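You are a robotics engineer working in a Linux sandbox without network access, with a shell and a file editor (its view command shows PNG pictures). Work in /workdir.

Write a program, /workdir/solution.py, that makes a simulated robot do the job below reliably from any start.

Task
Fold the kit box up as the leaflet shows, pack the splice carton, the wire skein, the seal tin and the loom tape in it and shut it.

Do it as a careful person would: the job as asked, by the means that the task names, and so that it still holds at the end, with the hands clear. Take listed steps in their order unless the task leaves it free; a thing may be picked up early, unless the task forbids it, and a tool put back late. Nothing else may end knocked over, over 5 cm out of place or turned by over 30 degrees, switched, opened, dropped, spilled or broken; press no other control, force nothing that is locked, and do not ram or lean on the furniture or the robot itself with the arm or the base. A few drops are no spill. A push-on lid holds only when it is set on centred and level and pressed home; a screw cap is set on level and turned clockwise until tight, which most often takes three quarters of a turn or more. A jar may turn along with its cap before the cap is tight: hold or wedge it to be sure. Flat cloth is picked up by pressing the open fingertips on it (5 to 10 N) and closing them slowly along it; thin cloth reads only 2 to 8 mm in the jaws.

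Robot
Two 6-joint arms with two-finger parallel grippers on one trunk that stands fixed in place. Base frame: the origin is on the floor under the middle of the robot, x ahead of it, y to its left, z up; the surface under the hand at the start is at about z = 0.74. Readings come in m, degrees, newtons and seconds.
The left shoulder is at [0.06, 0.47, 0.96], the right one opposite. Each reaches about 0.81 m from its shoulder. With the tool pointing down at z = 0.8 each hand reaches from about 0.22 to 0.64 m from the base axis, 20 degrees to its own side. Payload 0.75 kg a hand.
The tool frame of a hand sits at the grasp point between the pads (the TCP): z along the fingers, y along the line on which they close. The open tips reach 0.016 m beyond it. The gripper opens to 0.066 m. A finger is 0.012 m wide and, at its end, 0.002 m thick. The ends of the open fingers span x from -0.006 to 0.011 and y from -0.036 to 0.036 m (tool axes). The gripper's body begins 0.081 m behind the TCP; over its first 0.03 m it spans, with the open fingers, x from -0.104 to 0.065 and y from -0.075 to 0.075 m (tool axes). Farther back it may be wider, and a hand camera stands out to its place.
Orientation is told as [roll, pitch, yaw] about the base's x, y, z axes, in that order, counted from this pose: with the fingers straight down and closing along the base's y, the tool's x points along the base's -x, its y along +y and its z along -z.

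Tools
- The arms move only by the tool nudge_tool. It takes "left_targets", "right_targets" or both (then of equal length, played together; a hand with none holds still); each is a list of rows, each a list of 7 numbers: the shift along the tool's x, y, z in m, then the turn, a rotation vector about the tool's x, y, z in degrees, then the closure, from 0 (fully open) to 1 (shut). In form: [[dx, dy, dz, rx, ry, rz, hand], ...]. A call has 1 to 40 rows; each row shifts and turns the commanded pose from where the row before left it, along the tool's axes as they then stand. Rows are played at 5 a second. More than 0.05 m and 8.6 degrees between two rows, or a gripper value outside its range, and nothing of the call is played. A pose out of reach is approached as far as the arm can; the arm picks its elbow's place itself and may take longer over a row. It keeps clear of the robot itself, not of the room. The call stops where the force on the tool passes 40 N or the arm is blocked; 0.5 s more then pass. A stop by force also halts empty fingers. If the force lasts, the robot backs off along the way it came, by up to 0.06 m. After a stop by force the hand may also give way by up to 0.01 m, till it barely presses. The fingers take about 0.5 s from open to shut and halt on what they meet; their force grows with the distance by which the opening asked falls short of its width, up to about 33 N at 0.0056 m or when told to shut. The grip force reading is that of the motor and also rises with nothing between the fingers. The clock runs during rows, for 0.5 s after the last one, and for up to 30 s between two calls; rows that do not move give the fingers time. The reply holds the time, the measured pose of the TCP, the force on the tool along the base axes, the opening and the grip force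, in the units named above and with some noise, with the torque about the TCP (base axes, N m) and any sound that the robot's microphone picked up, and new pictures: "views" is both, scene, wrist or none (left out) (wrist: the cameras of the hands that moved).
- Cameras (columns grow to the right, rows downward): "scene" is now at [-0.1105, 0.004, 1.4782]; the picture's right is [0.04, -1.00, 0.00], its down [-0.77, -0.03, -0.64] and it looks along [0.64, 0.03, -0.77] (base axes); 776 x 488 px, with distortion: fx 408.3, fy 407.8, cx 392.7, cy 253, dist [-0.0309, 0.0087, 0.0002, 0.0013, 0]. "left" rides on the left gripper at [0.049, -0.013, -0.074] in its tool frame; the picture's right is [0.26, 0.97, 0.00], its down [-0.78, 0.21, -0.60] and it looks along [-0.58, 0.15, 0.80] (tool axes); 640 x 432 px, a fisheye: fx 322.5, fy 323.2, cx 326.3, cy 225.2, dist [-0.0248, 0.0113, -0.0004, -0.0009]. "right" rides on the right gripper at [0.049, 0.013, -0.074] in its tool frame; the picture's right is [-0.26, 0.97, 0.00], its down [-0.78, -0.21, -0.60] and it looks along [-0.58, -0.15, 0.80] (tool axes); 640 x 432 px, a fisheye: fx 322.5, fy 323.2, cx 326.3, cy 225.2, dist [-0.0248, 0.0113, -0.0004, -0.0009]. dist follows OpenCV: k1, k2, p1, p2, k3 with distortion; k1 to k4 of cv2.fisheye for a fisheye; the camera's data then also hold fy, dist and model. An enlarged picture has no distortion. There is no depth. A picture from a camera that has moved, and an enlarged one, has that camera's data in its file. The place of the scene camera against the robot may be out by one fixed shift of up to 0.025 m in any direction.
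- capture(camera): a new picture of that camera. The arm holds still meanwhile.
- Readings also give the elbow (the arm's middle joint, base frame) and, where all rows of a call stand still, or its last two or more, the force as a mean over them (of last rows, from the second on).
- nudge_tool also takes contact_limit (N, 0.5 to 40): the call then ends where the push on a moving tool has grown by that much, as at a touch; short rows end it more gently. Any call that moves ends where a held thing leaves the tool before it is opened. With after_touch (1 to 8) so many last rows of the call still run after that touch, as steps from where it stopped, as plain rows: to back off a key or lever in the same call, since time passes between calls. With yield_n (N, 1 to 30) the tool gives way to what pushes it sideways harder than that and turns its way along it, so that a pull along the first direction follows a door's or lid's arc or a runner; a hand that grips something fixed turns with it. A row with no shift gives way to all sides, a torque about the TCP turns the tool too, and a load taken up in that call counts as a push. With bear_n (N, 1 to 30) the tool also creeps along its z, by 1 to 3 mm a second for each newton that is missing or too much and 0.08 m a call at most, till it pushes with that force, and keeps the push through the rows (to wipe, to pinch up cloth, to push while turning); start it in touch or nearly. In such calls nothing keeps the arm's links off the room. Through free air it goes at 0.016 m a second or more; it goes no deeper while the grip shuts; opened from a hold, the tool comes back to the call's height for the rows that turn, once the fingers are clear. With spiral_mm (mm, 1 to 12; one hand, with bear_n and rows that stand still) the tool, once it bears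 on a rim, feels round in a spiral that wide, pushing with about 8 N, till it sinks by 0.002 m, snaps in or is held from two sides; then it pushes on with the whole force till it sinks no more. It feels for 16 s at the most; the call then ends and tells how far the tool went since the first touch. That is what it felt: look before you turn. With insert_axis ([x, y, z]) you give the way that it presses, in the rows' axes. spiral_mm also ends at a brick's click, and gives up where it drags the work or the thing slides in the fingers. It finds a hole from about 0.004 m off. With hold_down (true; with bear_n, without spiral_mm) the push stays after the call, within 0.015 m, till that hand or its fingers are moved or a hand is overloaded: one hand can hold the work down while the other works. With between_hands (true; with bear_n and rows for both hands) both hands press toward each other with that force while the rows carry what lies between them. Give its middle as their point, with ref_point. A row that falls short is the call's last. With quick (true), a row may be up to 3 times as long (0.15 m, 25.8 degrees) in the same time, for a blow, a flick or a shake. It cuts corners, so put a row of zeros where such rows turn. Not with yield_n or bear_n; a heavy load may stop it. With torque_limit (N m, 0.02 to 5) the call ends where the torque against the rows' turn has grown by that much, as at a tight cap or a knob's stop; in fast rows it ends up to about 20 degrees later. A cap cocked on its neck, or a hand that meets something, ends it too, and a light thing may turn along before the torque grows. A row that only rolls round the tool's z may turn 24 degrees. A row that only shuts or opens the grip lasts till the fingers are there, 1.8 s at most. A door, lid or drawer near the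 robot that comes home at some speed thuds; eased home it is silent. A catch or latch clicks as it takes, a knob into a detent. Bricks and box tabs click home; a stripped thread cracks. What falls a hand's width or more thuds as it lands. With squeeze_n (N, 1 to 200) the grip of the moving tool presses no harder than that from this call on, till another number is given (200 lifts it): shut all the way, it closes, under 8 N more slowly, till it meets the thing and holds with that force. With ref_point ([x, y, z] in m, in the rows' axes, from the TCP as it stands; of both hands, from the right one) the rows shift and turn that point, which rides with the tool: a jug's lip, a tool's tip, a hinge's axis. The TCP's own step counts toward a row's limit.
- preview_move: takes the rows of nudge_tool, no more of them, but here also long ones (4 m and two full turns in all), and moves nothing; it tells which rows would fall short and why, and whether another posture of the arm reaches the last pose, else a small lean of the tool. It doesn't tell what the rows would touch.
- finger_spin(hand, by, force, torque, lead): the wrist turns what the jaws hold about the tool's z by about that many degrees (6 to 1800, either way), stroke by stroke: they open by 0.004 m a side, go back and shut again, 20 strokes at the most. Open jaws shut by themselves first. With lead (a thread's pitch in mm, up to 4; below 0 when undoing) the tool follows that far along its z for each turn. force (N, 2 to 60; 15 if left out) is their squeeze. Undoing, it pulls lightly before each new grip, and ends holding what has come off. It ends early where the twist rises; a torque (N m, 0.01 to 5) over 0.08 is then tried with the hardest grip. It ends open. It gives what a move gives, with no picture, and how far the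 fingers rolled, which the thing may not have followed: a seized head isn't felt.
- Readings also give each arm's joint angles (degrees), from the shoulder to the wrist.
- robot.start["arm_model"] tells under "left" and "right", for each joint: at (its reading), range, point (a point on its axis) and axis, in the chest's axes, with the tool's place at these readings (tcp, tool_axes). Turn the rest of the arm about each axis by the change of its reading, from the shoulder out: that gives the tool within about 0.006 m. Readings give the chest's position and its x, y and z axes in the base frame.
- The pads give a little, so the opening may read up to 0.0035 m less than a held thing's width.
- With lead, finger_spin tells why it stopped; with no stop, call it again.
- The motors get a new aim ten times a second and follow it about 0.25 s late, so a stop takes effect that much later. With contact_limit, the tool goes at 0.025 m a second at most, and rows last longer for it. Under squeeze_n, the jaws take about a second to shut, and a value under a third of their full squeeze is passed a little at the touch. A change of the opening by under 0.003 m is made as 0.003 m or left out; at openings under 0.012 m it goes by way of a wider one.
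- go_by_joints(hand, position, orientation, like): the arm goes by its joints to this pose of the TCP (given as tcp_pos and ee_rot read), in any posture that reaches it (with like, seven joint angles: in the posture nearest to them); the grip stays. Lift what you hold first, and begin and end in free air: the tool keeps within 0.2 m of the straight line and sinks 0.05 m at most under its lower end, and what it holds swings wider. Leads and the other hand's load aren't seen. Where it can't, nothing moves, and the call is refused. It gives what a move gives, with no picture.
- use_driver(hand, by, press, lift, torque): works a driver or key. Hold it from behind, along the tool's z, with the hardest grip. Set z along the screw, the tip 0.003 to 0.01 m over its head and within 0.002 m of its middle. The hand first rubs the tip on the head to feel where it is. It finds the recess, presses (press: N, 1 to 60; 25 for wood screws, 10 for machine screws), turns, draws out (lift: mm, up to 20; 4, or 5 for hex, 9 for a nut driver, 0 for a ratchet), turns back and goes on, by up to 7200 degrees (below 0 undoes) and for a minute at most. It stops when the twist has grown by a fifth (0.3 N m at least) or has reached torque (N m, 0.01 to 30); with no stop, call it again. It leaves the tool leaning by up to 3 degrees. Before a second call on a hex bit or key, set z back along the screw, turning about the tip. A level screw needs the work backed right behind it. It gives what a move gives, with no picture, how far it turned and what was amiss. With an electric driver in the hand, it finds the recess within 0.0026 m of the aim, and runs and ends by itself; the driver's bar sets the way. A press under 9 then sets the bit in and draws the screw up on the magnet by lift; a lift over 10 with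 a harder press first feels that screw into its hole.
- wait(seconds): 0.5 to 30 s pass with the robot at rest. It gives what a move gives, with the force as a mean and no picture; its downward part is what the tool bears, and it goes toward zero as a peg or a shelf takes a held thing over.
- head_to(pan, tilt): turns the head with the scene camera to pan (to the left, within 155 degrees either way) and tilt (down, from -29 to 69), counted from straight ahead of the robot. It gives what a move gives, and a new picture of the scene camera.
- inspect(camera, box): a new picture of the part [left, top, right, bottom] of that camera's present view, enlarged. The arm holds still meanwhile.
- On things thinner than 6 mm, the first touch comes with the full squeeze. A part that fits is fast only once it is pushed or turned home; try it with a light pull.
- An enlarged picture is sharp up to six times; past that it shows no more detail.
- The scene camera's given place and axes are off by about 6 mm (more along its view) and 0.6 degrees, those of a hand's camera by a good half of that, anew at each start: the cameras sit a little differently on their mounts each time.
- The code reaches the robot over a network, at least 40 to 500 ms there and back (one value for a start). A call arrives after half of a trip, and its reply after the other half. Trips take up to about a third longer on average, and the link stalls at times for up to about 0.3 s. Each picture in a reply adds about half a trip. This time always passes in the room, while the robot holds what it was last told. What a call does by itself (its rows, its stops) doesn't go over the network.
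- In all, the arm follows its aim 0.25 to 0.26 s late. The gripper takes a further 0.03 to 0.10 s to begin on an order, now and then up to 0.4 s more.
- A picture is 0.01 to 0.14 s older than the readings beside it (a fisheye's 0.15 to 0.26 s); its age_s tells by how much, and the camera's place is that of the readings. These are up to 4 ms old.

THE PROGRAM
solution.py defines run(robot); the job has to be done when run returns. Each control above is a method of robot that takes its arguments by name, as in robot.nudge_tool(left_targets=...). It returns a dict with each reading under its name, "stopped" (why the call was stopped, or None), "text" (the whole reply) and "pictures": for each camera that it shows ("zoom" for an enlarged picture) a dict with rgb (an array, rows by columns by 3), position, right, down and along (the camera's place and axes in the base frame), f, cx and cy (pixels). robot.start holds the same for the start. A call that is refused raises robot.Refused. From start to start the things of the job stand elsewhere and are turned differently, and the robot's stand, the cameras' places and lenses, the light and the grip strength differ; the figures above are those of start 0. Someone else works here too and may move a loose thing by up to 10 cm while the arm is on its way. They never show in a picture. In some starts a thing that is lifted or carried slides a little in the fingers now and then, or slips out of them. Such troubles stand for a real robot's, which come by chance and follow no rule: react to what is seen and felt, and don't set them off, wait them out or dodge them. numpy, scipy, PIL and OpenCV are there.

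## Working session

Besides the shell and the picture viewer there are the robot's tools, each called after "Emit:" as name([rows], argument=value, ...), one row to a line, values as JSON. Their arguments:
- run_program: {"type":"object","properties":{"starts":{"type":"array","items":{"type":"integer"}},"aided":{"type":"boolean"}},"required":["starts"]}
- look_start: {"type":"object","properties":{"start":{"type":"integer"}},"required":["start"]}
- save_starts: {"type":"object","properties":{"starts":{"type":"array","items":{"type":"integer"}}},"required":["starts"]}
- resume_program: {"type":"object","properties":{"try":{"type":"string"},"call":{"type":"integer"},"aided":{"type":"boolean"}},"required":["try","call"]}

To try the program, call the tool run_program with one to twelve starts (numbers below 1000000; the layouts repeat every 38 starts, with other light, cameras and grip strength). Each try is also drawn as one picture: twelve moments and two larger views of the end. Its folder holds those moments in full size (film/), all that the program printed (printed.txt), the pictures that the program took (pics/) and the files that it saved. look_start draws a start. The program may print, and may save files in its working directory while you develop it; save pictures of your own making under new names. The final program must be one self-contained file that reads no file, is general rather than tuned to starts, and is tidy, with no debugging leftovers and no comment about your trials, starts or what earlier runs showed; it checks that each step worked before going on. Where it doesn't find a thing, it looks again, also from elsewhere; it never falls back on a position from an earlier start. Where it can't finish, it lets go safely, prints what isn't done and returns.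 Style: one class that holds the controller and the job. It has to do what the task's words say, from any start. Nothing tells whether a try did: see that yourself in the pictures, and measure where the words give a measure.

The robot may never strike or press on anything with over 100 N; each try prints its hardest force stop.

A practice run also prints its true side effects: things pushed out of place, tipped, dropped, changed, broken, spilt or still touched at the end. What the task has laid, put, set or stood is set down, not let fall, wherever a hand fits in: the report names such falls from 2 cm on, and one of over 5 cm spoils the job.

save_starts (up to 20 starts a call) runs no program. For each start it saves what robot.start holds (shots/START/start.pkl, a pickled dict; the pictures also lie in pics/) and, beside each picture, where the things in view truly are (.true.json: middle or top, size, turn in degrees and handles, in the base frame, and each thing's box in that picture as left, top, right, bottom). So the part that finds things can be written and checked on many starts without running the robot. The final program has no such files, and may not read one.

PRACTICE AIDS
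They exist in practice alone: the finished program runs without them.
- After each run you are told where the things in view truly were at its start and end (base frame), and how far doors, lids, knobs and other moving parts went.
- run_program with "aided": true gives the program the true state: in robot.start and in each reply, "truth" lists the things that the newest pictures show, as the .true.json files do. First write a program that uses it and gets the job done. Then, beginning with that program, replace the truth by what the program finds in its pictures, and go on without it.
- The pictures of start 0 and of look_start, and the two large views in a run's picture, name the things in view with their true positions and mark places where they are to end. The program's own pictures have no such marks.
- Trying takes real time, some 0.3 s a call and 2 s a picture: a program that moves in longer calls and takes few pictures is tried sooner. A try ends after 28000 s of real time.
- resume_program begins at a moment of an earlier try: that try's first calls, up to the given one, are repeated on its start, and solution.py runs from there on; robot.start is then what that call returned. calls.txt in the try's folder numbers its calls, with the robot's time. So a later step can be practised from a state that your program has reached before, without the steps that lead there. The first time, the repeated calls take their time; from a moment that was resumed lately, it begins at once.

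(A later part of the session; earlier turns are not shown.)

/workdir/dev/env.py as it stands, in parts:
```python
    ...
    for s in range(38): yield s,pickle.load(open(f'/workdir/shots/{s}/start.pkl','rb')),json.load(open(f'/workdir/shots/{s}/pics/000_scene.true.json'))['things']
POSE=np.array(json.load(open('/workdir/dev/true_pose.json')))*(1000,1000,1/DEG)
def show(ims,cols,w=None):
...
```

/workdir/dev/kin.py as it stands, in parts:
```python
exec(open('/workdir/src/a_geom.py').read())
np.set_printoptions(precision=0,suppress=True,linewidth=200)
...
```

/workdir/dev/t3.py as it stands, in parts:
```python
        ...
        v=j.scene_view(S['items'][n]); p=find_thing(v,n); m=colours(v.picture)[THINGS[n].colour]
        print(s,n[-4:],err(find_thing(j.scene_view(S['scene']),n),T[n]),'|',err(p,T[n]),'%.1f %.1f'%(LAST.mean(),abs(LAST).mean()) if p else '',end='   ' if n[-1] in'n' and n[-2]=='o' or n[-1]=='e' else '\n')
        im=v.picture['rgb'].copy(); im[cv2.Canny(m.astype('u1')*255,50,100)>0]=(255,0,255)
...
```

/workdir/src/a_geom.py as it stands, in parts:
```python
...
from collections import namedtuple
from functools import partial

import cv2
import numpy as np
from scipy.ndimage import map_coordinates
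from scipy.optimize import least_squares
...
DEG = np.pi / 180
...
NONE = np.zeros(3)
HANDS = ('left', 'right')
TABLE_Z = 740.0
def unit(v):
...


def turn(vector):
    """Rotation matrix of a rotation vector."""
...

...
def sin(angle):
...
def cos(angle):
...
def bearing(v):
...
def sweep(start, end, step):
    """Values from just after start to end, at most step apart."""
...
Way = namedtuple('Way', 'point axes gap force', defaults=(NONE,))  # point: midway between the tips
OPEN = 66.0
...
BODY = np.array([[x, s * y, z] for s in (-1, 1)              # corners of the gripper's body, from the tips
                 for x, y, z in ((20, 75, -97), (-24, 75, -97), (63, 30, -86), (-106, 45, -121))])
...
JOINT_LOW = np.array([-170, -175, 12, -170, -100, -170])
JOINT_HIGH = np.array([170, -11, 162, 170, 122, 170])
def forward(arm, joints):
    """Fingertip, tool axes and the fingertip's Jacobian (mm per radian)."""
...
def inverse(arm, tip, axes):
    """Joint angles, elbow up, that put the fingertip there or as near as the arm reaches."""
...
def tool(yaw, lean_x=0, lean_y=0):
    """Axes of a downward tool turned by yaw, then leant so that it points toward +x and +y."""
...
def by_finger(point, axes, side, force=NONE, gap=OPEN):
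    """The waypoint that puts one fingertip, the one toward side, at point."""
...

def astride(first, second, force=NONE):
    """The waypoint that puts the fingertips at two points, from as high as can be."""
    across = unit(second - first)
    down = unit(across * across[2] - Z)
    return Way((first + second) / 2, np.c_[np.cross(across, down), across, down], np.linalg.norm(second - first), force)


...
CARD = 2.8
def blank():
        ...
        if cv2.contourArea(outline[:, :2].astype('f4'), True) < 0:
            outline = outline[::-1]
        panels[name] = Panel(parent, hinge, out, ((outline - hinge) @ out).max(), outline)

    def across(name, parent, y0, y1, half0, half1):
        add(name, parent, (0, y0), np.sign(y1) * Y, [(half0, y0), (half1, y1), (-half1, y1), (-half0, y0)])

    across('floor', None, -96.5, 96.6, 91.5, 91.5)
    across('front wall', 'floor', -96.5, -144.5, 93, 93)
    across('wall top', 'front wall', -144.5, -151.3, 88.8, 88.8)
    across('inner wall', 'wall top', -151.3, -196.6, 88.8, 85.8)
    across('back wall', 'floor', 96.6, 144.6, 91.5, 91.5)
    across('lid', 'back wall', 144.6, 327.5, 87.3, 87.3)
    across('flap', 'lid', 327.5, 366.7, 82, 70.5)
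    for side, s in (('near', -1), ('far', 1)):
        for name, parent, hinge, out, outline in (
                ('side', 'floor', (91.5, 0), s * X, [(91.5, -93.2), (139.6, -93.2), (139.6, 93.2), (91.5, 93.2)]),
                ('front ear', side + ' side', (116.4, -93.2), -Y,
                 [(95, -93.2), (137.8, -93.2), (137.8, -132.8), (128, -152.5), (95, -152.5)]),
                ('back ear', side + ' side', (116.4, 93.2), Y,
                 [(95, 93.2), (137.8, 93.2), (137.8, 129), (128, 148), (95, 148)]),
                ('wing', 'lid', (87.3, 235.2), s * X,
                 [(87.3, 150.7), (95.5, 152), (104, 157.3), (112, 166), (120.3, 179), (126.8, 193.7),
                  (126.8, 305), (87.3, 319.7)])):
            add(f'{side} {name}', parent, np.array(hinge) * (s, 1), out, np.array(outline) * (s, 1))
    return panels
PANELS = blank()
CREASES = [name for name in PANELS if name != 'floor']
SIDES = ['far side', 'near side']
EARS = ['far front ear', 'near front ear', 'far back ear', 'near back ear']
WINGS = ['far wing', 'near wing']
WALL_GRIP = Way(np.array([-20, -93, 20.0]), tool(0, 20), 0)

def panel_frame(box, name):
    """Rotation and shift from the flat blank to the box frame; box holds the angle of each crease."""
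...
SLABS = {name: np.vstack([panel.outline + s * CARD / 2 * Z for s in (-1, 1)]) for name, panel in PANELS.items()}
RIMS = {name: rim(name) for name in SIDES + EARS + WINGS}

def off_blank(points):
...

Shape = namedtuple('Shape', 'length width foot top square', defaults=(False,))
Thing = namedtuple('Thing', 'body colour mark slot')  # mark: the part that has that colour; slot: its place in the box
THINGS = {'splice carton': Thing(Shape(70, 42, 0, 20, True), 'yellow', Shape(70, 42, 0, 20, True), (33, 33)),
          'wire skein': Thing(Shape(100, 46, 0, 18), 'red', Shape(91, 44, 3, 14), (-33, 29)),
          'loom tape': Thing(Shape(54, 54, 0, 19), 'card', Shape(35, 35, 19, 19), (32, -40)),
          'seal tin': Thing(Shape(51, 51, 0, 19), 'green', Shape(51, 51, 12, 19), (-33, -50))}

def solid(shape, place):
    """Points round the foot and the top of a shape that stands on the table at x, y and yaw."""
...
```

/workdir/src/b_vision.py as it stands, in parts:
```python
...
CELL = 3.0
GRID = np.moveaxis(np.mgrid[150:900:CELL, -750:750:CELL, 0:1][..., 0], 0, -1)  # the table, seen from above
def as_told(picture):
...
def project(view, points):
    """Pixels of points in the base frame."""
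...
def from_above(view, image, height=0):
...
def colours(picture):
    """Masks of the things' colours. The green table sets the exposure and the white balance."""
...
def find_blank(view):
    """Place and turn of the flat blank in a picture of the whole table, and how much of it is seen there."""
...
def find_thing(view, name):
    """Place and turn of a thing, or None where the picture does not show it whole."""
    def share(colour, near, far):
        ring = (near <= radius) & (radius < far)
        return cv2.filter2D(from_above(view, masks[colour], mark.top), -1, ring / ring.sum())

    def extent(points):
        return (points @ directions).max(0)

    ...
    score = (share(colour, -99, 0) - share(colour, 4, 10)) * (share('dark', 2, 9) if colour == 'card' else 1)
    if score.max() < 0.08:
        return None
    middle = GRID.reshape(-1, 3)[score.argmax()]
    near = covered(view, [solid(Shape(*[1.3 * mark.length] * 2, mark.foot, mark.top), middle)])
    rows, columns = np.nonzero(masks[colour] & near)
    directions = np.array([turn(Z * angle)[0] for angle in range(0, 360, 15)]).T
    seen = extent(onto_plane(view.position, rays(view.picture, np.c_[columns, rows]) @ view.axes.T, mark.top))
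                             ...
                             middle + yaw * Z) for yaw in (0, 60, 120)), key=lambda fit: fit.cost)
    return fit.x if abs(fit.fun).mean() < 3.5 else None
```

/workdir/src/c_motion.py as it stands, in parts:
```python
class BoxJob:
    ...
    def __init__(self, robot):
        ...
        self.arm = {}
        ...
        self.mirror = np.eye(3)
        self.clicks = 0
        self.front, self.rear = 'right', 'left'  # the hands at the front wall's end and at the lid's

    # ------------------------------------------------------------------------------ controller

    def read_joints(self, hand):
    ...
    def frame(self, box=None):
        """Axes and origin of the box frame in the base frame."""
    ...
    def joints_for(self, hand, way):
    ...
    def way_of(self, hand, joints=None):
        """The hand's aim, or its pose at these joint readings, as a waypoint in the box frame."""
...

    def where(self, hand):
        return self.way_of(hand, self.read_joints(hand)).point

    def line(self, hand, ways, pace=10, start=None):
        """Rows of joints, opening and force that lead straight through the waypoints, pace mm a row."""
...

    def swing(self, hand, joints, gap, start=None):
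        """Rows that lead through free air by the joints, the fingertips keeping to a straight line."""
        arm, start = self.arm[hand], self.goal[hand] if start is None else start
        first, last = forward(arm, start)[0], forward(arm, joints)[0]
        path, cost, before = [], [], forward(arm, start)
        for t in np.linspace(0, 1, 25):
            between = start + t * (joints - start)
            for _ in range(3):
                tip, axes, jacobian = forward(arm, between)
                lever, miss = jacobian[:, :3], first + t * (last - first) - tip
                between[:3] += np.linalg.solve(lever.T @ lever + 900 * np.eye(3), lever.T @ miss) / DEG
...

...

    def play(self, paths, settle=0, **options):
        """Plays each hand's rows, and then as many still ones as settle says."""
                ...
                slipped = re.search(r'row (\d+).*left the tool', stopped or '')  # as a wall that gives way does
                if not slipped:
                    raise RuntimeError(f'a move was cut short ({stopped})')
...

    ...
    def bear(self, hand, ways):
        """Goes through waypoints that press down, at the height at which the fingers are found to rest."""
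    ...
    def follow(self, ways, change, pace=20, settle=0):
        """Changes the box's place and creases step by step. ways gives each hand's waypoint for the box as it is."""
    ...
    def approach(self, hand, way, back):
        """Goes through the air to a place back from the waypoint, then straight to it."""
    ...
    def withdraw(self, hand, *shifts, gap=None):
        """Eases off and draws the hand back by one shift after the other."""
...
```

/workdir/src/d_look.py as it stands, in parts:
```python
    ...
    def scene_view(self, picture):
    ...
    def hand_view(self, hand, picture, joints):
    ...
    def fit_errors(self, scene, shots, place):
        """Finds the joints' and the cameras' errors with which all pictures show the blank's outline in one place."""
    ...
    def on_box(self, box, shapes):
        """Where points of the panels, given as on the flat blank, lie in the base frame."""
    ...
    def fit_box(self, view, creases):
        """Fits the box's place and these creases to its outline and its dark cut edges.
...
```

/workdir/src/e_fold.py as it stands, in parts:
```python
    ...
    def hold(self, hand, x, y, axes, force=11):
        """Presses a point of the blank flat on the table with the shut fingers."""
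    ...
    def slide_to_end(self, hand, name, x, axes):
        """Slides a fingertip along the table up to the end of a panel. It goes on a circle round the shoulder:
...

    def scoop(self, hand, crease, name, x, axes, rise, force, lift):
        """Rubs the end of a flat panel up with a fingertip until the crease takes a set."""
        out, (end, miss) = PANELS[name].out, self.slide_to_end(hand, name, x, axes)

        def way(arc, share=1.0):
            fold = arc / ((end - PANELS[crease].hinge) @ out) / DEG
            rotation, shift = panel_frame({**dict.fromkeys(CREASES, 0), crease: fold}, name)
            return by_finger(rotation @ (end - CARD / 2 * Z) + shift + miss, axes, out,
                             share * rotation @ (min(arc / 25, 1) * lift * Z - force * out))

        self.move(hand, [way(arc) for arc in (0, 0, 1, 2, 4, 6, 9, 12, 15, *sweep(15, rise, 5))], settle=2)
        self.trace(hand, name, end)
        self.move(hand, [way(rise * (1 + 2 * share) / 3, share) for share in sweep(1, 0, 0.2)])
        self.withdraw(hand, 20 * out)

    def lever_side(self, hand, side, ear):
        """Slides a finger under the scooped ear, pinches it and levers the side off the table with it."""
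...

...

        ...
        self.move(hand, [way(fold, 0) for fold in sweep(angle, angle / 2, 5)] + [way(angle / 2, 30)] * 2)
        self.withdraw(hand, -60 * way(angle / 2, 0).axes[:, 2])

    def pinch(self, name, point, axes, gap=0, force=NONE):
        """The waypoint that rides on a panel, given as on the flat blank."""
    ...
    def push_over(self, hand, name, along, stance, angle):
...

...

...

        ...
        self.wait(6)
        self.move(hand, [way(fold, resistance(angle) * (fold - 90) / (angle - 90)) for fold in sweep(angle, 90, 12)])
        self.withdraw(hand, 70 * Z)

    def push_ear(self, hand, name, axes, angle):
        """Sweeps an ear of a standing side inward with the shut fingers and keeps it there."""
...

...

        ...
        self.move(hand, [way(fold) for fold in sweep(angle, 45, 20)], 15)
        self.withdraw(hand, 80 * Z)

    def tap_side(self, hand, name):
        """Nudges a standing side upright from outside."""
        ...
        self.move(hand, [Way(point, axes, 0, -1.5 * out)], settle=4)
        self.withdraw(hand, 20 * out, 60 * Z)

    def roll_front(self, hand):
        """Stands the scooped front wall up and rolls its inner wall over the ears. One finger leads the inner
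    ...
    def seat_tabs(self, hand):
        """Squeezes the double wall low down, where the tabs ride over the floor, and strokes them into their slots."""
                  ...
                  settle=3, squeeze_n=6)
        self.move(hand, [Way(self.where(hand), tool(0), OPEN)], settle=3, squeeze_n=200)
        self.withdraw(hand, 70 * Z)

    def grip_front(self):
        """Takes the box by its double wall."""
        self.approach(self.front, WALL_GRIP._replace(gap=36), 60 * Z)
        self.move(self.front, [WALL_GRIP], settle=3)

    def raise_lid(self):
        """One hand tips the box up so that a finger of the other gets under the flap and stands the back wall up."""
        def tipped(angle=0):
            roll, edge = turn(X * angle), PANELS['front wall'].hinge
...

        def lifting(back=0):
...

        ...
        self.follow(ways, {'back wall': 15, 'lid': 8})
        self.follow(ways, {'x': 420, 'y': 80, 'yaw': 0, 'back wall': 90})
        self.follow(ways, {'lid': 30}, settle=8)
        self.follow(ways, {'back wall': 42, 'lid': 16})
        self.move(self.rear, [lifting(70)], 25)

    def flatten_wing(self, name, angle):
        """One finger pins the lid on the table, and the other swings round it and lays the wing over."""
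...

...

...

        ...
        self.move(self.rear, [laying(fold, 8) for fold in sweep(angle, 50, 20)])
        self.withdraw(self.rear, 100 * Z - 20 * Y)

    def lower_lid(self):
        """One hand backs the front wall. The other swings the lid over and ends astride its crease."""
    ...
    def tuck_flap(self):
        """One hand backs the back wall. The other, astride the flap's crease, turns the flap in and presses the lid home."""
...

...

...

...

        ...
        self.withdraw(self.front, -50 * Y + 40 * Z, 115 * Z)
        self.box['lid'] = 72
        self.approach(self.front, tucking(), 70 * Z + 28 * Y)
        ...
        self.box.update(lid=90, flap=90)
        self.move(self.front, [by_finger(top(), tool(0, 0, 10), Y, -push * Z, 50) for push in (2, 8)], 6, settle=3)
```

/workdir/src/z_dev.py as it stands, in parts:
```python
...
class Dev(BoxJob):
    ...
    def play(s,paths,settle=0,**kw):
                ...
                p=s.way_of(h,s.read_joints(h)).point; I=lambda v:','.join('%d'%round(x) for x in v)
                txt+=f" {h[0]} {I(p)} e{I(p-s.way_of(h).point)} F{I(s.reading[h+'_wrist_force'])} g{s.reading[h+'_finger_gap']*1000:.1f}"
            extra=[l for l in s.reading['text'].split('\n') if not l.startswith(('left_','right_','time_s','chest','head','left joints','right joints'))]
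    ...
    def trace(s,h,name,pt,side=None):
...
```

```bash
cd /workdir; sed -i 's/ if p else/ if p is not None else/; s/if p: /if p is not None: /' dev/t3.py; python3 dev/t3.py
```

```text
20 rton None |   4.6   1.0    0 3.7 3.8   20 kein   4.8  -2.6    3 |   4.6  -3.1    2 1.7 1.7
20 tape   5.7  -0.2    0 |   5.0  -0.6    0 -1.9 1.9   20  tin   6.2  -0.3   -0 |   7.1  -1.1    0 1.9 1.9
23 rton None |   7.8   7.3    2 4.1 4.1   23 kein  -4.1   5.0    0 |  -4.3   4.3    0 3.0 3.0
23 tape  13.2   7.3    0 |  10.7   7.7    0 -1.0 1.1   23  tin  11.8   7.9   -0 |  10.8   6.3   -0 1.7 2.0
28 rton   8.3  12.6    1 |   8.0  11.5    1 2.9 3.1   28 kein  -2.7   5.8    2 |  -3.2   4.7    1 1.8 1.9
28 tape  12.2  11.3   -0 |  10.9  11.0   -0 -1.9 1.9   28  tin  15.5   9.1   -0 |  14.2   8.3   -0 1.0 1.3
3 rton  -6.0   2.1   -4 |  -6.4   2.2   -1 2.1 2.3   3 kein  -0.3   2.7   -1 |  -1.0   2.0   -1 1.8 1.9
3 tape  -3.5   2.1   -0 |  -4.2   1.4   -0 -2.9 2.9   3  tin  -3.7   1.0   -0 |  -5.1   0.6    0 1.9 1.9
36 rton None | None    36 kein None |   3.6  -7.5    1 3.6 3.6
36 tape  -1.8  -2.1    0 |  -3.1  -2.6    0 -2.5 2.5   36  tin  -2.0  -6.2    0 |  -2.5  -6.7    0 3.3 3.4
7 rton None |  -5.9   4.9    3 5.6 5.6   7 kein  -8.2   1.6    2 |  -7.7   0.7    2 2.2 2.2
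7 tape  -1.2   4.9   -0 |  -2.4   4.3    0 -3.0 3.0   7  tin  -1.9   4.2    0 |  -0.1   3.3    0 2.8 2.8
6 splice carton None; 7 splice carton None; 7 seal tin None; 8 splice carton None; 9 splice carton None; 10 wire skein None; 10 loom tape 170.0 394.8    0; 12 splice carton None; 12 seal tin None; 13 loom tape 397.8 254.3   -0; 14 splice carton None; 14 loom tape None; 15 splice carton None; 15 seal tin None; 17 splice carton None; 18 splice carton None; 20 splice carton None; 21 splice carton None; 21 seal tin None; 23 splice carton None; 23 wire skein None; 25 seal tin None; 26 loom tape None; 27 splice carton None; 29 splice carton None; 29 seal tin None; 31 splice carton None; 31 wire skein None; 31 seal tin None; 32 splice carton None; 34 splice carton None; 35 splice carton None; 35 loom tape None; 36 wire skein None; 36 seal tin None; 37 splice carton None; 
```

```bash
cd /workdir; python3 - <<'E'
def sub(f,*pairs):
    s=open(f).read()
    for a,b in zip(pairs[::2],pairs[1::2]):
        assert s.count(a)==1,(f,a,s.count(a)); s=s.replace(a,b)
    open(f,'w').write(s)
open('dev/ed.py','w').write('''def sub(f,*pairs):
    import glob
    f=glob.glob(f'/workdir/src/{f}_*')[0] if len(f)==1 else f; s=open(f).read()
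    for a,b in zip(pairs[::2],pairs[1::2]):
        assert s.count(a)==1,(f,a,s.count(a)); s=s.replace(a,b)
    open(f,'w').write(s)
def redef(text):
    """Replaces the function or method that text defines."""
    import glob,re
    text=text.strip('\\n')+'\\n'; head=re.match(r'( *)def \\w+\\(',text)
    for f in sorted(glob.glob('/workdir/src/[a-x]_*')):
        s=open(f).read(); m=re.search('^'+re.escape(head[0])+r'.*\\n(?:\\n*'+head[1]+r' +.*\\n)*',s,re.M)
        if m: open(f,'w').write(s[:m.start()]+text+s[m.end():]); return
    raise SystemExit('no '+head[0])
''')
sub('src/b_vision.py','''Shape(*[1.3 * mark.length] * 2, mark.foot, mark.top), middle)])
    rows, columns = np.nonzero(masks[colour] & near)
''','''Shape(*[1.5 * mark.length] * 2, mark.foot, mark.top), middle)])
    count, patches = cv2.connectedComponents(masks[colour].astype('u1'))
    inside = np.bincount(patches[near & masks[colour]], minlength=count)
    rows, columns = np.nonzero(((inside > 0.8 * np.bincount(patches.ravel())) & (inside > near.sum() / 100))[patches])
    if len(rows) < 20:
        return None
''','''    if score.max() < 0.08:
        return None
''','','''    if len(rows) < 20:''','''    if len(rows) < 20 or score.max() < 0.1:''',
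'abs(fit.fun).mean() < 3.5','abs(fit.fun.mean()) < 5 and fit.fun.std() < mark.length / 25')
sub('src/a_geom.py','Shape(35, 35, 19, 19)','Shape(38, 38, 19, 19)','Shape(51, 51, 12, 19)','Shape(49, 49, 14, 19)','Shape(91, 44, 3, 14)','Shape(90, 43, 4, 13)',
'''def astride(''','''def fouls(way, points):
    """Whether the gripper, at the waypoint, touches any of the points."""
    x, y, z = ((points - way.point) @ way.axes).T
    fingers = (abs(z + 50) < 53) & (abs(x) < 10 - 0.36 * z) & (abs(y) < way.gap / 2 + 5 - 0.46 * z)
    return (fingers | (z < -80) & (abs(x + 21) < 91) & (abs(y) < 50)).any()


def astride(''',
'''RIMS = {''','''FACES = {name: np.linspace(*np.linspace(*(np.array([(x, y, 0) for y in np.sort(panel.outline[:, 1])[[0, -1]]])
                                          for x in np.sort(panel.outline[:, 0])[[0, -1]]), 10, axis=1), 10).reshape(-1, 3)
         for name, panel in PANELS.items()}
RIMS = {''')
sub('src/c_motion.py','''    def swing(self, hand, joints, gap, start=None):
        """Rows that lead through free air by the joints, the fingertips keeping to a straight line."""''',
'''    def swing(self, hand, joints, gap, start=None, track=None):
        """Rows that lead through free air by the joints, the fingertips keeping to a straight line or a given track."""''',
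'''        first, last = forward(arm, start)[0], forward(arm, joints)[0]
''','''        tips = np.linspace(forward(arm, start)[0], forward(arm, joints)[0], 25)
        if track is not None:
            tips += (track - np.linspace(track[0], track[-1], 25)) @ self.frame()[0].T
''','''        for t in np.linspace(0, 1, 25):
            between = start + t * (joints - start)
''','''        for aim, between in zip(tips, np.linspace(start, joints, 25)):
''','first + t * (last - first) - tip','aim - tip',
'''        self.clicks = 0
''','''        self.clicks = 0
        self.scene = self.table = self.edge = self.leaflet = None  # the whole scene, and what it tells of the table
        self.places = {}  # x, y and yaw of each thing, in the base frame
''',
'''    def where(self, hand):''','''    def local(self, points):
        """Points of the base frame in the box frame."""
        axes, origin = self.frame()
        return (points - origin) @ axes

    def where(self, hand):''')
sub('src/e_fold.py','''        self.trace(hand, name, end)
''','',
'''    def scoop(self, hand, crease, name, x, axes, rise, force, lift):
        """Rubs the end of a flat panel up with a fingertip until the crease takes a set."""
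        out, (end, miss) = PANELS[name].out, self.slide_to_end(hand, name, x, axes)

        def way(arc, share=1.0):
            fold = arc / ((end - PANELS[crease].hinge) @ out) / DEG
            rotation, shift = panel_frame({**dict.fromkeys(CREASES, 0), crease: fold}, name)
            return by_finger(rotation @ (end - CARD / 2 * Z) + shift + miss, axes, out,
                             share * rotation @ (min(arc / 25, 1) * lift * Z - force * out))
''','''    def scoop_ear(self, hand, name):
        """Rubs the end of a flat ear up with a fingertip until its crease takes a set."""
        panel, axes, rise = PANELS[name], tool(0, 0, 12), 54
        out, (end, miss) = panel.out, self.slide_to_end(hand, name, 111 * np.sign(panel.hinge[0]) + 4, axes)

        def way(arc, share=1.0):
            rotation, shift = panel_frame({**FLAT, name: arc / panel.depth / DEG}, name)
            return by_finger(rotation @ (end - CARD / 2 * Z) + shift + miss, axes, out,
                             share * rotation @ (min(arc / 19, 1.3) * Z - 5 * out))
''',
'''        self.withdraw(hand, 20 * out)

''','''        self.withdraw(hand, 20 * out, 40 * Z)
        self.box[name] = 24

    def scoop_front(self, hand):
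        """Rubs the end of the inner wall up. The fingertip rolls over its corner, which lifts the edge off the table."""
        def axes(arc):
            return (turn(Z * np.interp(arc, (16, 20), (-7, 8))) @ turn(X * np.interp(arc, (4, 16), (10, 22)))
                    @ turn(Y * np.interp(arc, (4, 16), (-2, 28))) @ tool(0))

        def way(arc, share=1.0):
            rotation, shift = panel_frame({**FLAT, 'front wall': arc / 100 / DEG}, 'inner wall')
            off = miss - 6 * (axes(arc) - axes(0))[:, 0] - np.clip((arc - 30) / 6, 0, 10) * Z
            return by_finger(rotation @ (end - CARD / 2 * Z) + shift + off, axes(arc), -Y,
                             share * rotation @ (min(arc / 12, 2.4) * Z + np.interp(arc, (20, 70), (6, 3)) * Y))

        end, miss = self.slide_to_end(hand, 'inner wall', 0, axes(0))
        for arcs in ([0, 0, 1, 2, 4], sweep(4, 16, 2.1), [18, 20], [25, 30, 35], sweep(35, 110, 6)):
            self.move(hand, [way(arc) for arc in arcs])
        self.move(hand, [way(110 * (1 + 2 * share) / 3, share) for share in sweep(1, 0, 0.2)])
        self.withdraw(hand, -25 * Y, 40 * Z)
        self.box['front wall'] = 23

''',
'''        self.withdraw(hand, -60 * way(angle / 2, 0).axes[:, 2])
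''','''        self.withdraw(hand, -60 * way(angle / 2, 0).axes[:, 2])
        self.box.update({side: 25, ear: 23})
''',
'''sweep(angle, 90, 12)])
        self.withdraw(hand, 70 * Z)
''','''sweep(angle, 90, 12)])
        self.withdraw(hand, 70 * Z)
        self.box[name] = 82
''',
'''        self.withdraw(hand, 80 * Z)
''','''        self.withdraw(hand, 80 * Z)
        self.box[name] = 0.57 * angle
''',
'''        self.withdraw(hand, 20 * out, 60 * Z)
''','''        self.withdraw(hand, 20 * out, 60 * Z)
        self.box[name] = 86
''',
'''settle=3, squeeze_n=200)
        self.withdraw(hand, 70 * Z)
''','''settle=3, squeeze_n=200)
        self.withdraw(hand, 70 * Z)
        self.box.update(dict.fromkeys(FRONT, 90))

    def press_wall(self, hand):
        """Presses the top of the double wall level."""
        way = Way(-91 * Y + 52 * Z, tool(90), 50)
        self.approach(hand, way._replace(point=way.point + 10 * Z), 30 * Z)
        self.move(hand, [way._replace(force=-push * Z) for push in (5, 10, 20)], settle=3)
        self.withdraw(hand, 70 * Z)
''',
"{'x': 420, 'y': 80, 'yaw': 0, 'back wall': 90}","{**self.stand('lid'), 'back wall': 90}",
'''        self.move(self.rear, [lifting(70)], 25)
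''','''        self.move(self.rear, [lifting(70)], 25)
        self.box.update({'back wall': 35, 'lid': 12})
''',
'''        self.withdraw(self.rear, 100 * Z - 20 * Y)
''','''        self.withdraw(self.rear, 100 * Z - 20 * Y)
        self.box.update({'back wall': 0, 'lid': 3, name: 92})
''',"self.box['lid'] = 72","self.box['lid'] = 69",
'''for push in (2, 8)], 6, settle=3)
''','''for push in (2, 4)], 6, settle=3)
        self.withdraw(self.rear, 10 * Y + 10 * Z, 80 * Z)
        self.withdraw(self.front, 90 * Z)
''')
sub('src/a_geom.py',"SIDES = [","FLAT = dict.fromkeys(CREASES, 0.0)\nFRONT = ['front wall', 'wall top', 'inner wall']\nCOVER = ['back wall', 'lid', 'flap']\nSIDES = [",
'''WALL_GRIP =''','''SURVEY = [(330, 150, 130, 0, 0, 0), (400, 200, 90, 0, -15, 25), (330, 170, 65, 0, 0, 48), (420, 180, 80, 45, 5, 20),
          (440, 150, 100, 85, 0, 5), (340, 150, 70, 80, 20, 0), (350, 120, 60, 10, 20, 10), (380, 100, 110, -45, 10, 25),
          (420, 100, 90, -75, 0, 30), (410, 130, 150, -10, -15, 20)]  # from where a hand views the blank: place, yaw and leans
WALL_GRIP =''')
E
cat >> src/d_look.py <<'E'

    def zoom(self, points, margin):
        """An enlarged view of the part of the scene that holds these points."""
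        pixels = project(self.scene, points)
        part = np.clip([pixels.min(0) - margin, pixels.max(0) + margin], 0, self.scene.picture['rgb'].shape[1::-1])
        return self.scene_view(self.robot.inspect(camera='scene', box=[int(v) for v in part.ravel()])['pictures']['zoom'])

    def look(self, *creases):
        """Measures the box's place and these creases. Where much has changed, it looks again."""
        for margin in (22, 60, 22):
            before = np.vstack(self.on_box(self.box, SLABS))
            wrong = self.fit_box(self.zoom(before, margin), creases)
            if wrong < 0.03 and abs(np.vstack(self.on_box(self.box, SLABS)) - before).max() < 2.5 * margin:
                return
        raise RuntimeError('the box does not look as it should')

    def calibrate(self):
        """Finds the blank and views it with all cameras, which tells their errors and those of the arms."""
        self.park(*HANDS)
        self.scene = as_told(self.robot.head_to(pan=0, tilt=52)['pictures']['scene'])
        seen, *place = find_blank(self.scene)
        if seen < 0.6:
            raise RuntimeError('the blank is not in sight')
        blank = np.vstack(self.on_box({**FLAT, **dict(zip(('x', 'y', 'yaw'), place))}, SLABS))
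        scene, shots = self.zoom(blank, 15).picture, {hand: [] for hand in HANDS}
        middle = np.clip(place[1] + 120 * cos(place[2]), -60, 60)
        for x, y, z, yaw, lean_x, lean_y in SURVEY:
            self.play({hand: self.swing(hand, inverse(self.arm[hand], np.array([x, middle - s * y, TABLE_Z + z]),
                                                      tool(s * yaw, lean_x, s * lean_y)), OPEN)
                       for hand, s in zip(HANDS, (-1, 1))}, 2, views='wrist')
            for hand in HANDS:
                shots[hand].append((self.reading['pictures'][hand], self.read_joints(hand)))
        self.park(*HANDS)
        self.box.update(zip(('x', 'y', 'yaw'), self.fit_errors(scene, shots, np.array(place))))
        if cos(self.box['yaw']) < 0:
            self.mirror, self.front, self.rear = np.diag([1.0, -1, 1]), 'left', 'right'
            self.box['yaw'] = self.box['yaw'] % 360 - 180
        self.scene = self.scene_view(self.scene.picture)
        self.map_table()

    def map_table(self):
        """Finds the table's near edge and, for each y, the x at which the leaflet stands."""
        masks = {colour: from_above(self.scene, mask) > 0.5 for colour, mask in colours(self.scene.picture).items()}
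        x, y, _ = np.moveaxis(GRID, -1, 0)
        top = (masks['table'] | masks['card'])[:, abs(y[0]) < 400].mean(1)
        self.edge = x[(top < 0.5) & (x[:, 0] < self.box['x']), 0].max(initial=x.min())
        _, patches = cv2.connectedComponents((masks['white'] & (x > self.box['x'])).astype('u1'))
        leaflet = patches == 1 + np.bincount(patches.ravel(), minlength=2)[1:].argmax()
        self.leaflet = minimum_filter1d(np.where(leaflet, x, np.inf).min(0), 15)
        self.table = (x > self.edge) & (x < self.leaflet) & (abs(y) < 500)

    def find_things(self):
        """Looks over the table, part by part, for the four things. Those not seen, it seeks with the arms elsewhere."""
        self.places = {}
        for aside in (0, 25, -25):
            self.park(*HANDS, aside=aside)
            for y in (-440, 0, 440):
                view = self.zoom(solid(Shape(560, 560, 0, 0, True), (490, y, 0)), 0)
                found = {name: find_thing(view, name) for name in THINGS if name not in self.places}
                self.places.update({name: place for name, place in found.items() if place is not None})
                if len(self.places) == len(THINGS):
                    return
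        raise RuntimeError('not in sight: ' + ', '.join(name for name in THINGS if name not in self.places))
E
cat > src/f_things.py <<'E'

    # ---------------------------------------------------------------------------------- things

    def reaches(self, hand, way):
        """Whether the arm takes the waypoint with ease, and clear of the leaflet, which leans back."""
        joints, (axes, origin) = self.joints_for(hand, way), self.frame()
        x, y, z = (origin * (1, 1, 0) + (way.point + BODY @ way.axes.T) @ axes.T).T
        return ((joints > JOINT_LOW + 16).all() and (joints < JOINT_HIGH - 16).all() and joints[4] > 18
                and (x - 0.55 * z < np.interp(y, GRID[0, :, 1], self.leaflet)).all())

    def obstacles(self, but):
        """Points on the box and on the other things, in the box frame."""
        return self.local(np.vstack(self.on_box(self.box, FACES) + [
            solid(THINGS[name].body, place) for name, place in self.places.items() if name != but]))

    def pressing(self, hand, point, force=0):
        """The waypoint at which the shut fingers press on a point, leaning away from the shoulder as its distance asks."""
        away = (point - self.local(self.arm[hand].shoulder))[:2]
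        lean = np.interp(np.linalg.norm(away), (540, 720), (0, 45))
        return Way(point, turn(Z * bearing(away)) @ tool(0, lean), 0, -force * Z)

    def rake(self, hand, name):
        """Draws a thing toward the shoulder, with the fingertips on its top."""
        top = self.local(np.r_[self.places[name][:2], TABLE_Z + THINGS[name].body.top])
        way = self.pressing(hand, top, 4)
        self.approach(hand, self.pressing(hand, top + 12 * Z), 50 * Z)
        self.bear(hand, [way] + [way._replace(point=top + far * unit((self.local(self.arm[hand].shoulder) - top) * (1, 1, 0)))
                                 for far in (20, 45, 70, 95)])
        self.withdraw(hand, 70 * Z)

    def grips(self, hand, name, target, headings):
        """The waypoints at which to take a thing and to set it down, or None. The tool leans along the thing's length."""
        def ways(point, turns, axes, gap):
            each = [Way(point, turn(Z * heading) @ axes, gap) for heading in turns]
            return [way for way in each if all(self.reaches(hand, way._replace(point=point + up * Z)) for up in (0, 70))]

        def effort(pair):
            first, last = (self.joints_for(hand, way) for way in pair)
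            return abs(first - last)[3:].sum() + abs(first[5]) + 500 * sum(fouls(way, obstacles) for way in pair)

        body, (x, y, yaw), obstacles = THINGS[name].body, self.places[name], self.obstacles(name)
        source = self.local(np.array([x, y, TABLE_Z + GRIP_HEIGHT]))
        source[2] += CARD * (abs(source[:2]).max() < 90)
        turns = bearing(turn(Z * yaw)[:, 0] @ self.frame()[0]) + np.arange(0, 360, 180 if body.length > body.width else 15)
        for lean in (0, 7, 14):
            pairs = [pair for axes in (tool(0, lean), tool(180, lean)) for pair in product(
                ways(source, turns, axes, OPEN), ways(target + GRIP_HEIGHT * Z, headings, axes, body.width + 9))]
            if pairs:
                return min(pairs, key=effort)
        return None

    def track(self, name, first, last):
        """The lowest way for a carried thing over the box and the other things, straight or round their near side."""
        obstacles, (axes, origin), tracks = self.obstacles(name), self.frame(), []
        for aside in (0, 40, 80, 120, 160):
            points = origin + np.linspace(first, last, 25) @ axes.T
            bend = aside * np.minimum(1.5 * sin(np.linspace(0, 180, 25)), 1)
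            points[:, 0] -= np.clip(points[:, 0] - self.edge - 60, 0, bend)
            points = self.local(points)
            apart = np.linalg.norm(points[:, None, :2] - obstacles[:, :2], axis=2)
            points[:, 2] = np.maximum((obstacles[:, 2] + np.interp(apart, (70, 85, 120, 140), (25, -65, -65, -300))).max(1), 30)
            tracks.append(points)
        return min(tracks, key=lambda points: (points[:, 2] ** 2).mean() + 4 * np.linalg.norm(np.diff(points, axis=0), axis=1).sum())

    def aim_at(self, hand, name, target, headings):
        """Brings the hand over a thing, by the hand's own camera. Returns the waypoints to take it and to set it down."""
        for _ in range(5):
            grips = self.grips(hand, name, target, headings)
            if grips is None:
                self.rake(hand, name)
            else:
                self.play({hand: self.swing(hand, self.joints_for(hand, backed(grips[0], 90)), OPEN)}, 2, views='wrist')
                place = find_thing(self.hand_view(hand, self.reading['pictures'][hand], self.read_joints(hand)), name)
                if place is not None:
                    moved, self.places[name] = np.linalg.norm((place - self.places[name])[:2]), place
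                    grips = self.grips(hand, name, target, headings)
                    if moved < 25 and grips:
                        return grips
                    continue
            self.find_things()
        raise RuntimeError(f'the {name} cannot be taken where it lies')

    def carry(self, name, target, headings):
        """Takes a thing with a light grip and sets it down at the target, turned to one of the headings."""
        hand = 'left' if self.places[name][1] > 0 else 'right'
        take, put = self.aim_at(hand, name, target, headings)
        self.approach(hand, backed(take, 25), -55 * take.axes[:, 2])
        self.move(hand, [take])
        self.move(hand, [take._replace(gap=0)], settle=5, squeeze_n=8)
        if not self.holds(hand):
            raise RuntimeError(f'the fingers missed the {name}')
        track = self.track(name, take.point, put.point)
        lift, over = self.line(hand, [Way(track[0], take.axes, 0)], 15), Way(track[-1], put.axes, 0)
        self.play({hand: lift + self.swing(hand, self.joints_for(hand, over), 0, lift[-1][0], track)}, loaded=True)
        self.move(hand, [put._replace(gap=0, force=-Z)], loaded=True)
        self.move(hand, [put], settle=3, squeeze_n=200)
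        self.withdraw(hand, 75 * Z)
        axes, origin = self.frame()
        self.places[name] = np.r_[(origin + axes @ target)[:2], bearing(axes @ put.axes[:, 0])]
        self.park(hand)

    def holds(self, hand):
        """Whether the shut fingers have one of the things between them."""
        return self.gap[hand] == 0 and self.reading[hand + '_finger_gap'] > 0.025
E
cat > src/g_job.py <<'E'

    # ------------------------------------------------------------------------------------- job

    def stand(self, work):
        """Where the box stands for the work on its tray, for that on its lid, and to be packed and shut."""
        x, y, yaw = {'tray': (max(385, self.edge + 125), -50, 0), 'lid': (max(410, self.edge + 105), 80, 0),
                     'packing': (max(400, self.edge + 120), -15, -25)}[work]
        return {'x': x, 'y': y * self.mirror[1, 1], 'yaw': yaw * self.mirror[1, 1]}

    def astray(self, work):
        return max(abs(self.box[key] - value) * (4 if key == 'yaw' else 1) for key, value in self.stand(work).items()) > 18

    def clear_space(self):
        """Sets aside the things that lie where the blank and the hands have to pass."""
        tray = self.stand('tray')
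        axes, origin = self.frame(tray)
        x, y, _ = np.moveaxis((GRID - origin) @ axes, -1, 0)
        needed = abs(x) < np.interp(y, (-311, -310, -60, -40, 490, 500, 610, 611), (-1, 250, 250, 170, 170, 60, 60, -1))
        for share in np.linspace(0, 1, 8):
            axes, origin = self.frame({key: value + share * (self.box[key] - value) for key, value in tray.items()})
            needed |= off_blank((GRID - origin) @ axes) < 5
        self.find_things()
        for name, thing in THINGS.items():
            place, radius = self.places[name], thing.body.length / 2
            away = np.linalg.norm(GRID[..., :2] - place[:2], axis=2)
            if (needed & (away < radius)).any():
                room = distance_transform_edt(self.table & ~needed, CELL)
                for other in set(THINGS) - {name}:
                    apart = np.linalg.norm(GRID[..., :2] - self.places[other][:2], axis=2)
                    room = np.minimum(room, apart - THINGS[other].body.length / 2 - 20)
                far = np.linalg.norm(GRID[..., :2] - self.arm['left' if place[1] > 0 else 'right'].shoulder[:2], axis=2)
                cost = away + 8 * np.maximum(abs(far - 430) - 140, 0) + 40 * np.maximum(radius + 12 - room, 0)
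                self.carry(name, self.local(GRID.reshape(-1, 3)[cost.argmin()] + TABLE_Z * Z), range(0, 360, 30))

    def centre_box(self, *creases):
        """Slides the box to where both hands work with ease, with the fingertips of one hand on each end."""
        for _ in range(3):
            self.park(*HANDS)
            self.look(*creases)
            if not self.astray('tray'):
                return
            spots = {self.front: (-50 if self.box['front wall'] > 8 else -165) * Y + CARD * Z, self.rear: 270 * Y + CARD * Z}
            for hand, spot in spots.items():
                self.hold(hand, *spot[:2], self.pressing(hand, spot).axes, 6)
            self.follow({hand: partial(self.pressing, hand, spot, 6) for hand, spot in spots.items()}, self.stand('tray'), 10, 1)
            for hand in HANDS:
                self.withdraw(hand, 80 * Z)
        raise RuntimeError('the box does not slide into place')

    def work(self, hand, creases, next_move, tries):
        """Looks at the creases and makes the move that next_move picks for what is seen, until it picks none."""
        for left in range(tries, -1, -1):
            self.look(*creases)
            move = next_move()
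            if move is None:
                return
            if left:
                move()
                self.park(hand)
        raise RuntimeError(f'the {creases[0]} does not take its fold')

    def raise_side(self, side):
        def next_move():
            if self.box[side] > 72:
                return None
            if self.box[side] > 16:
                return partial(self.push_over, self.front, side, -70 * Y, stance, 148)
            if self.box[ear] > 15:
                return partial(self.lever_side, self.front, side, ear)
            return partial(self.scoop_ear, self.front, ear)

        s, ear = PANELS[side].out[0], side.replace('side', 'front ear')
        stance = [(55, -s * 90, -s * 6, 18 + 7 * s), (88, -s * 18, 0, 8), (120, -s * 18, 0, 8), (145, -s * 35, 0, 5)]
        self.centre_box(side, ear)
        self.hold(self.rear, -s * 15, 25, tool(70, 10, -27))
        self.work(self.front, (side, ear), next_move, 7)
        self.withdraw(self.rear, 100 * Z)

    def turn_ears(self, hand, stances, least, angle):
        def next_move():
            return next((partial(self.push_ear, hand, ear, axes, angle) for ear, axes in stances.items() if self.box[ear] < least), None)

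        self.work(hand, (*stances, *SIDES), next_move, 4)

    def turn_back_ears(self):
        self.centre_box(*SIDES, *EARS)
        self.hold(self.front, 0, -50, tool(-70, 10, 25))
        self.turn_ears(self.rear, {'far back ear': tool(0, 12, -15), 'near back ear': tool(0, 0, -10)}, 80, 160)
        self.withdraw(self.front, 100 * Z)

    def fold_front(self):
        """Turns the front ears in and rolls the front wall over them."""
        def roll():
            self.roll_front(self.front)
            self.seat_tabs(self.front)

        def next_move():
            if self.box['front wall'] > 82 and self.box['wall top'] + self.box['inner wall'] > 160:
                return None
            if self.box['front wall'] < 14:
                return partial(self.scoop_front, self.front)
            return next((partial(self.tap_side, self.front, side) for side in SIDES if self.box[side] < 79), roll)

        self.centre_box(*SIDES, *EARS, 'front wall')
        self.hold(self.rear, 0, 55, tool(70, 10, -22), 13)
        if self.box['front wall'] < 14:
            self.turn_ears(self.front, dict.fromkeys(EARS[:2], tool(0, 0, 8)), 74, 150)
        self.work(self.front, ('front wall', *SIDES), next_move, 8)
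        self.press_wall(self.front)
        self.withdraw(self.rear, 100 * Z)

    def fold_lid(self):
        """Stands the back wall up and turns the wings and the flap in, while one hand holds the box."""
        def next_move():
            bent, raised = [wing for wing in WINGS if self.box[wing] > 30], self.box['back wall'] + self.box['lid'] > 25
            loose = [wing for wing in WINGS if self.box[wing] < 84]
            if bent == WINGS and loose:
                return partial(self.flatten_wing, loose[0], 174)
            if not raised:
                return self.raise_lid
            for wing in WINGS:
                if wing not in bent:
                    s = PANELS[wing].out[0]
                    return partial(self.bend, self.rear, wing, s * 110 * X + 293 * Y, turn(Z * -10 * s) @ level, {wing: 100}, {wing: 54})
            if self.box['flap'] < 38:
                return partial(self.bend, self.rear, 'flap', 346 * Y - 20 * X, level,
                               dict(zip(COVER, (35, 12, 100))), dict(zip(COVER, (40, 14, 54))))
            return None

        level = turn(X * -90) @ tool(0)
        self.park(*HANDS)
        self.look()
        self.grip_front()
        self.work(self.rear, (*COVER, *WINGS), next_move, 12)
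        self.follow({self.front: lambda: WALL_GRIP}, self.stand('packing'), 12)
        self.withdraw(self.front, NONE, NONE, 70 * Z, gap=40)

    def pack(self):
        """Sets each thing on the box's floor, clear of where the wings and the flap come down."""
        for _ in range(4):
            self.find_things()
            self.look(*COVER)
            outside = [name for name, thing in THINGS.items()
                       if abs(self.local(solid(thing.body, self.places[name]))[:, :2] - (0, 3)).max() > 85]
            if not outside:
                return
            for name in outside:
                self.carry(name, self.mirror @ np.r_[THINGS[name].slot, CARD] + 4 * Y, (90, -90))
                self.look(*COVER)
        raise RuntimeError('not all things lie in the box')

    def shut(self):
        for _ in range(3):
            self.park(*HANDS)
            self.look(*COVER)
            if self.box['back wall'] + self.box['lid'] > 175:
                return
            self.lower_lid()
            self.tuck_flap()
        raise RuntimeError('the lid does not stay shut')

    def let_go(self):
        """Sets down what a hand carries, opens the fingers and draws both hands clear."""
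        for hand in (self.rear, self.front):
            with suppress(RuntimeError, self.robot.Refused):
                if self.holds(hand):
                    self.withdraw(hand, (GRIP_HEIGHT + CARD - self.where(hand)[2]) * Z)
            with suppress(RuntimeError, self.robot.Refused):
                way = self.way_of(hand)
                if way.point[2] < 250:
                    gap = min(OPEN, 1000 * self.reading[hand + '_finger_gap'] + 22)
                    self.move(hand, [Way(way.point, way.axes, gap)], settle=3, squeeze_n=200)
                    self.withdraw(hand, -60 * way.axes[:, 2], 40 * Z)
        with suppress(RuntimeError, self.robot.Refused):
            self.park(*HANDS)

    def steps(self):
        return {'finding the blank': self.calibrate,
                'making room': self.clear_space,
                'raising the far side': partial(self.raise_side, 'far side'),
                'raising the near side': partial(self.raise_side, 'near side'),
                'turning the back ears in': self.turn_back_ears,
                'rolling the front wall over its ears': self.fold_front,
                'folding the lid': self.fold_lid,
                'packing the things': self.pack,
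                'shutting the box': self.shut}

    def run(self):
        to_do = self.steps()
        for title, step in list(to_do.items()):
            for _ in range(4):
                try:
                    step()
                    del to_do[title]
                    break
                except (RuntimeError, self.robot.Refused) as trouble:
                    print(f'Trouble in {title}: {trouble}.')
                    self.let_go()
            else:
                print(f'Not done: {", ".join(to_do)}.')
                return
        print('The box is folded, packed and shut.')
E
python3 - <<'E'
import sys; sys.path.insert(0,'/workdir/dev')
from ed import *
sub('a','from functools import partial\n','from contextlib import suppress\nfrom functools import partial\nfrom itertools import product\n','import map_coordinates','import distance_transform_edt, map_coordinates, minimum_filter1d',
'def fouls(','''def backed(way, distance):
    return way._replace(point=way.point - distance * way.axes[:, 2])


def fouls(''',"Shape = namedtuple","GRIP_HEIGHT = 6.0  # of the fingertips over a thing's foot\nShape = namedtuple")
sub('d','np.where(leaflet, x, np.inf)','np.where(leaflet, x, x.max())')
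sub('c','def play(self, paths, settle=0, **options)','def play(self, paths, settle=0, loaded=False, **options)','if not slipped:','if loaded or not slipped:')
redef('''
    def park(self, *hands, aside=0):
        """Takes the hands out of the camera's view of the table."""
        rests = {hand: np.array([(aside - 8) * (1 if hand == 'left' else -1), -78, 90, 0, 75, 0.0]) for hand in hands}
        paths = {hand: self.swing(hand, rest, self.gap[hand]) for hand, rest in rests.items() if abs(rest - self.goal[hand]).max() > 2}
        if paths:
            self.play(paths)
''')
E
```

```text
(no output)
```

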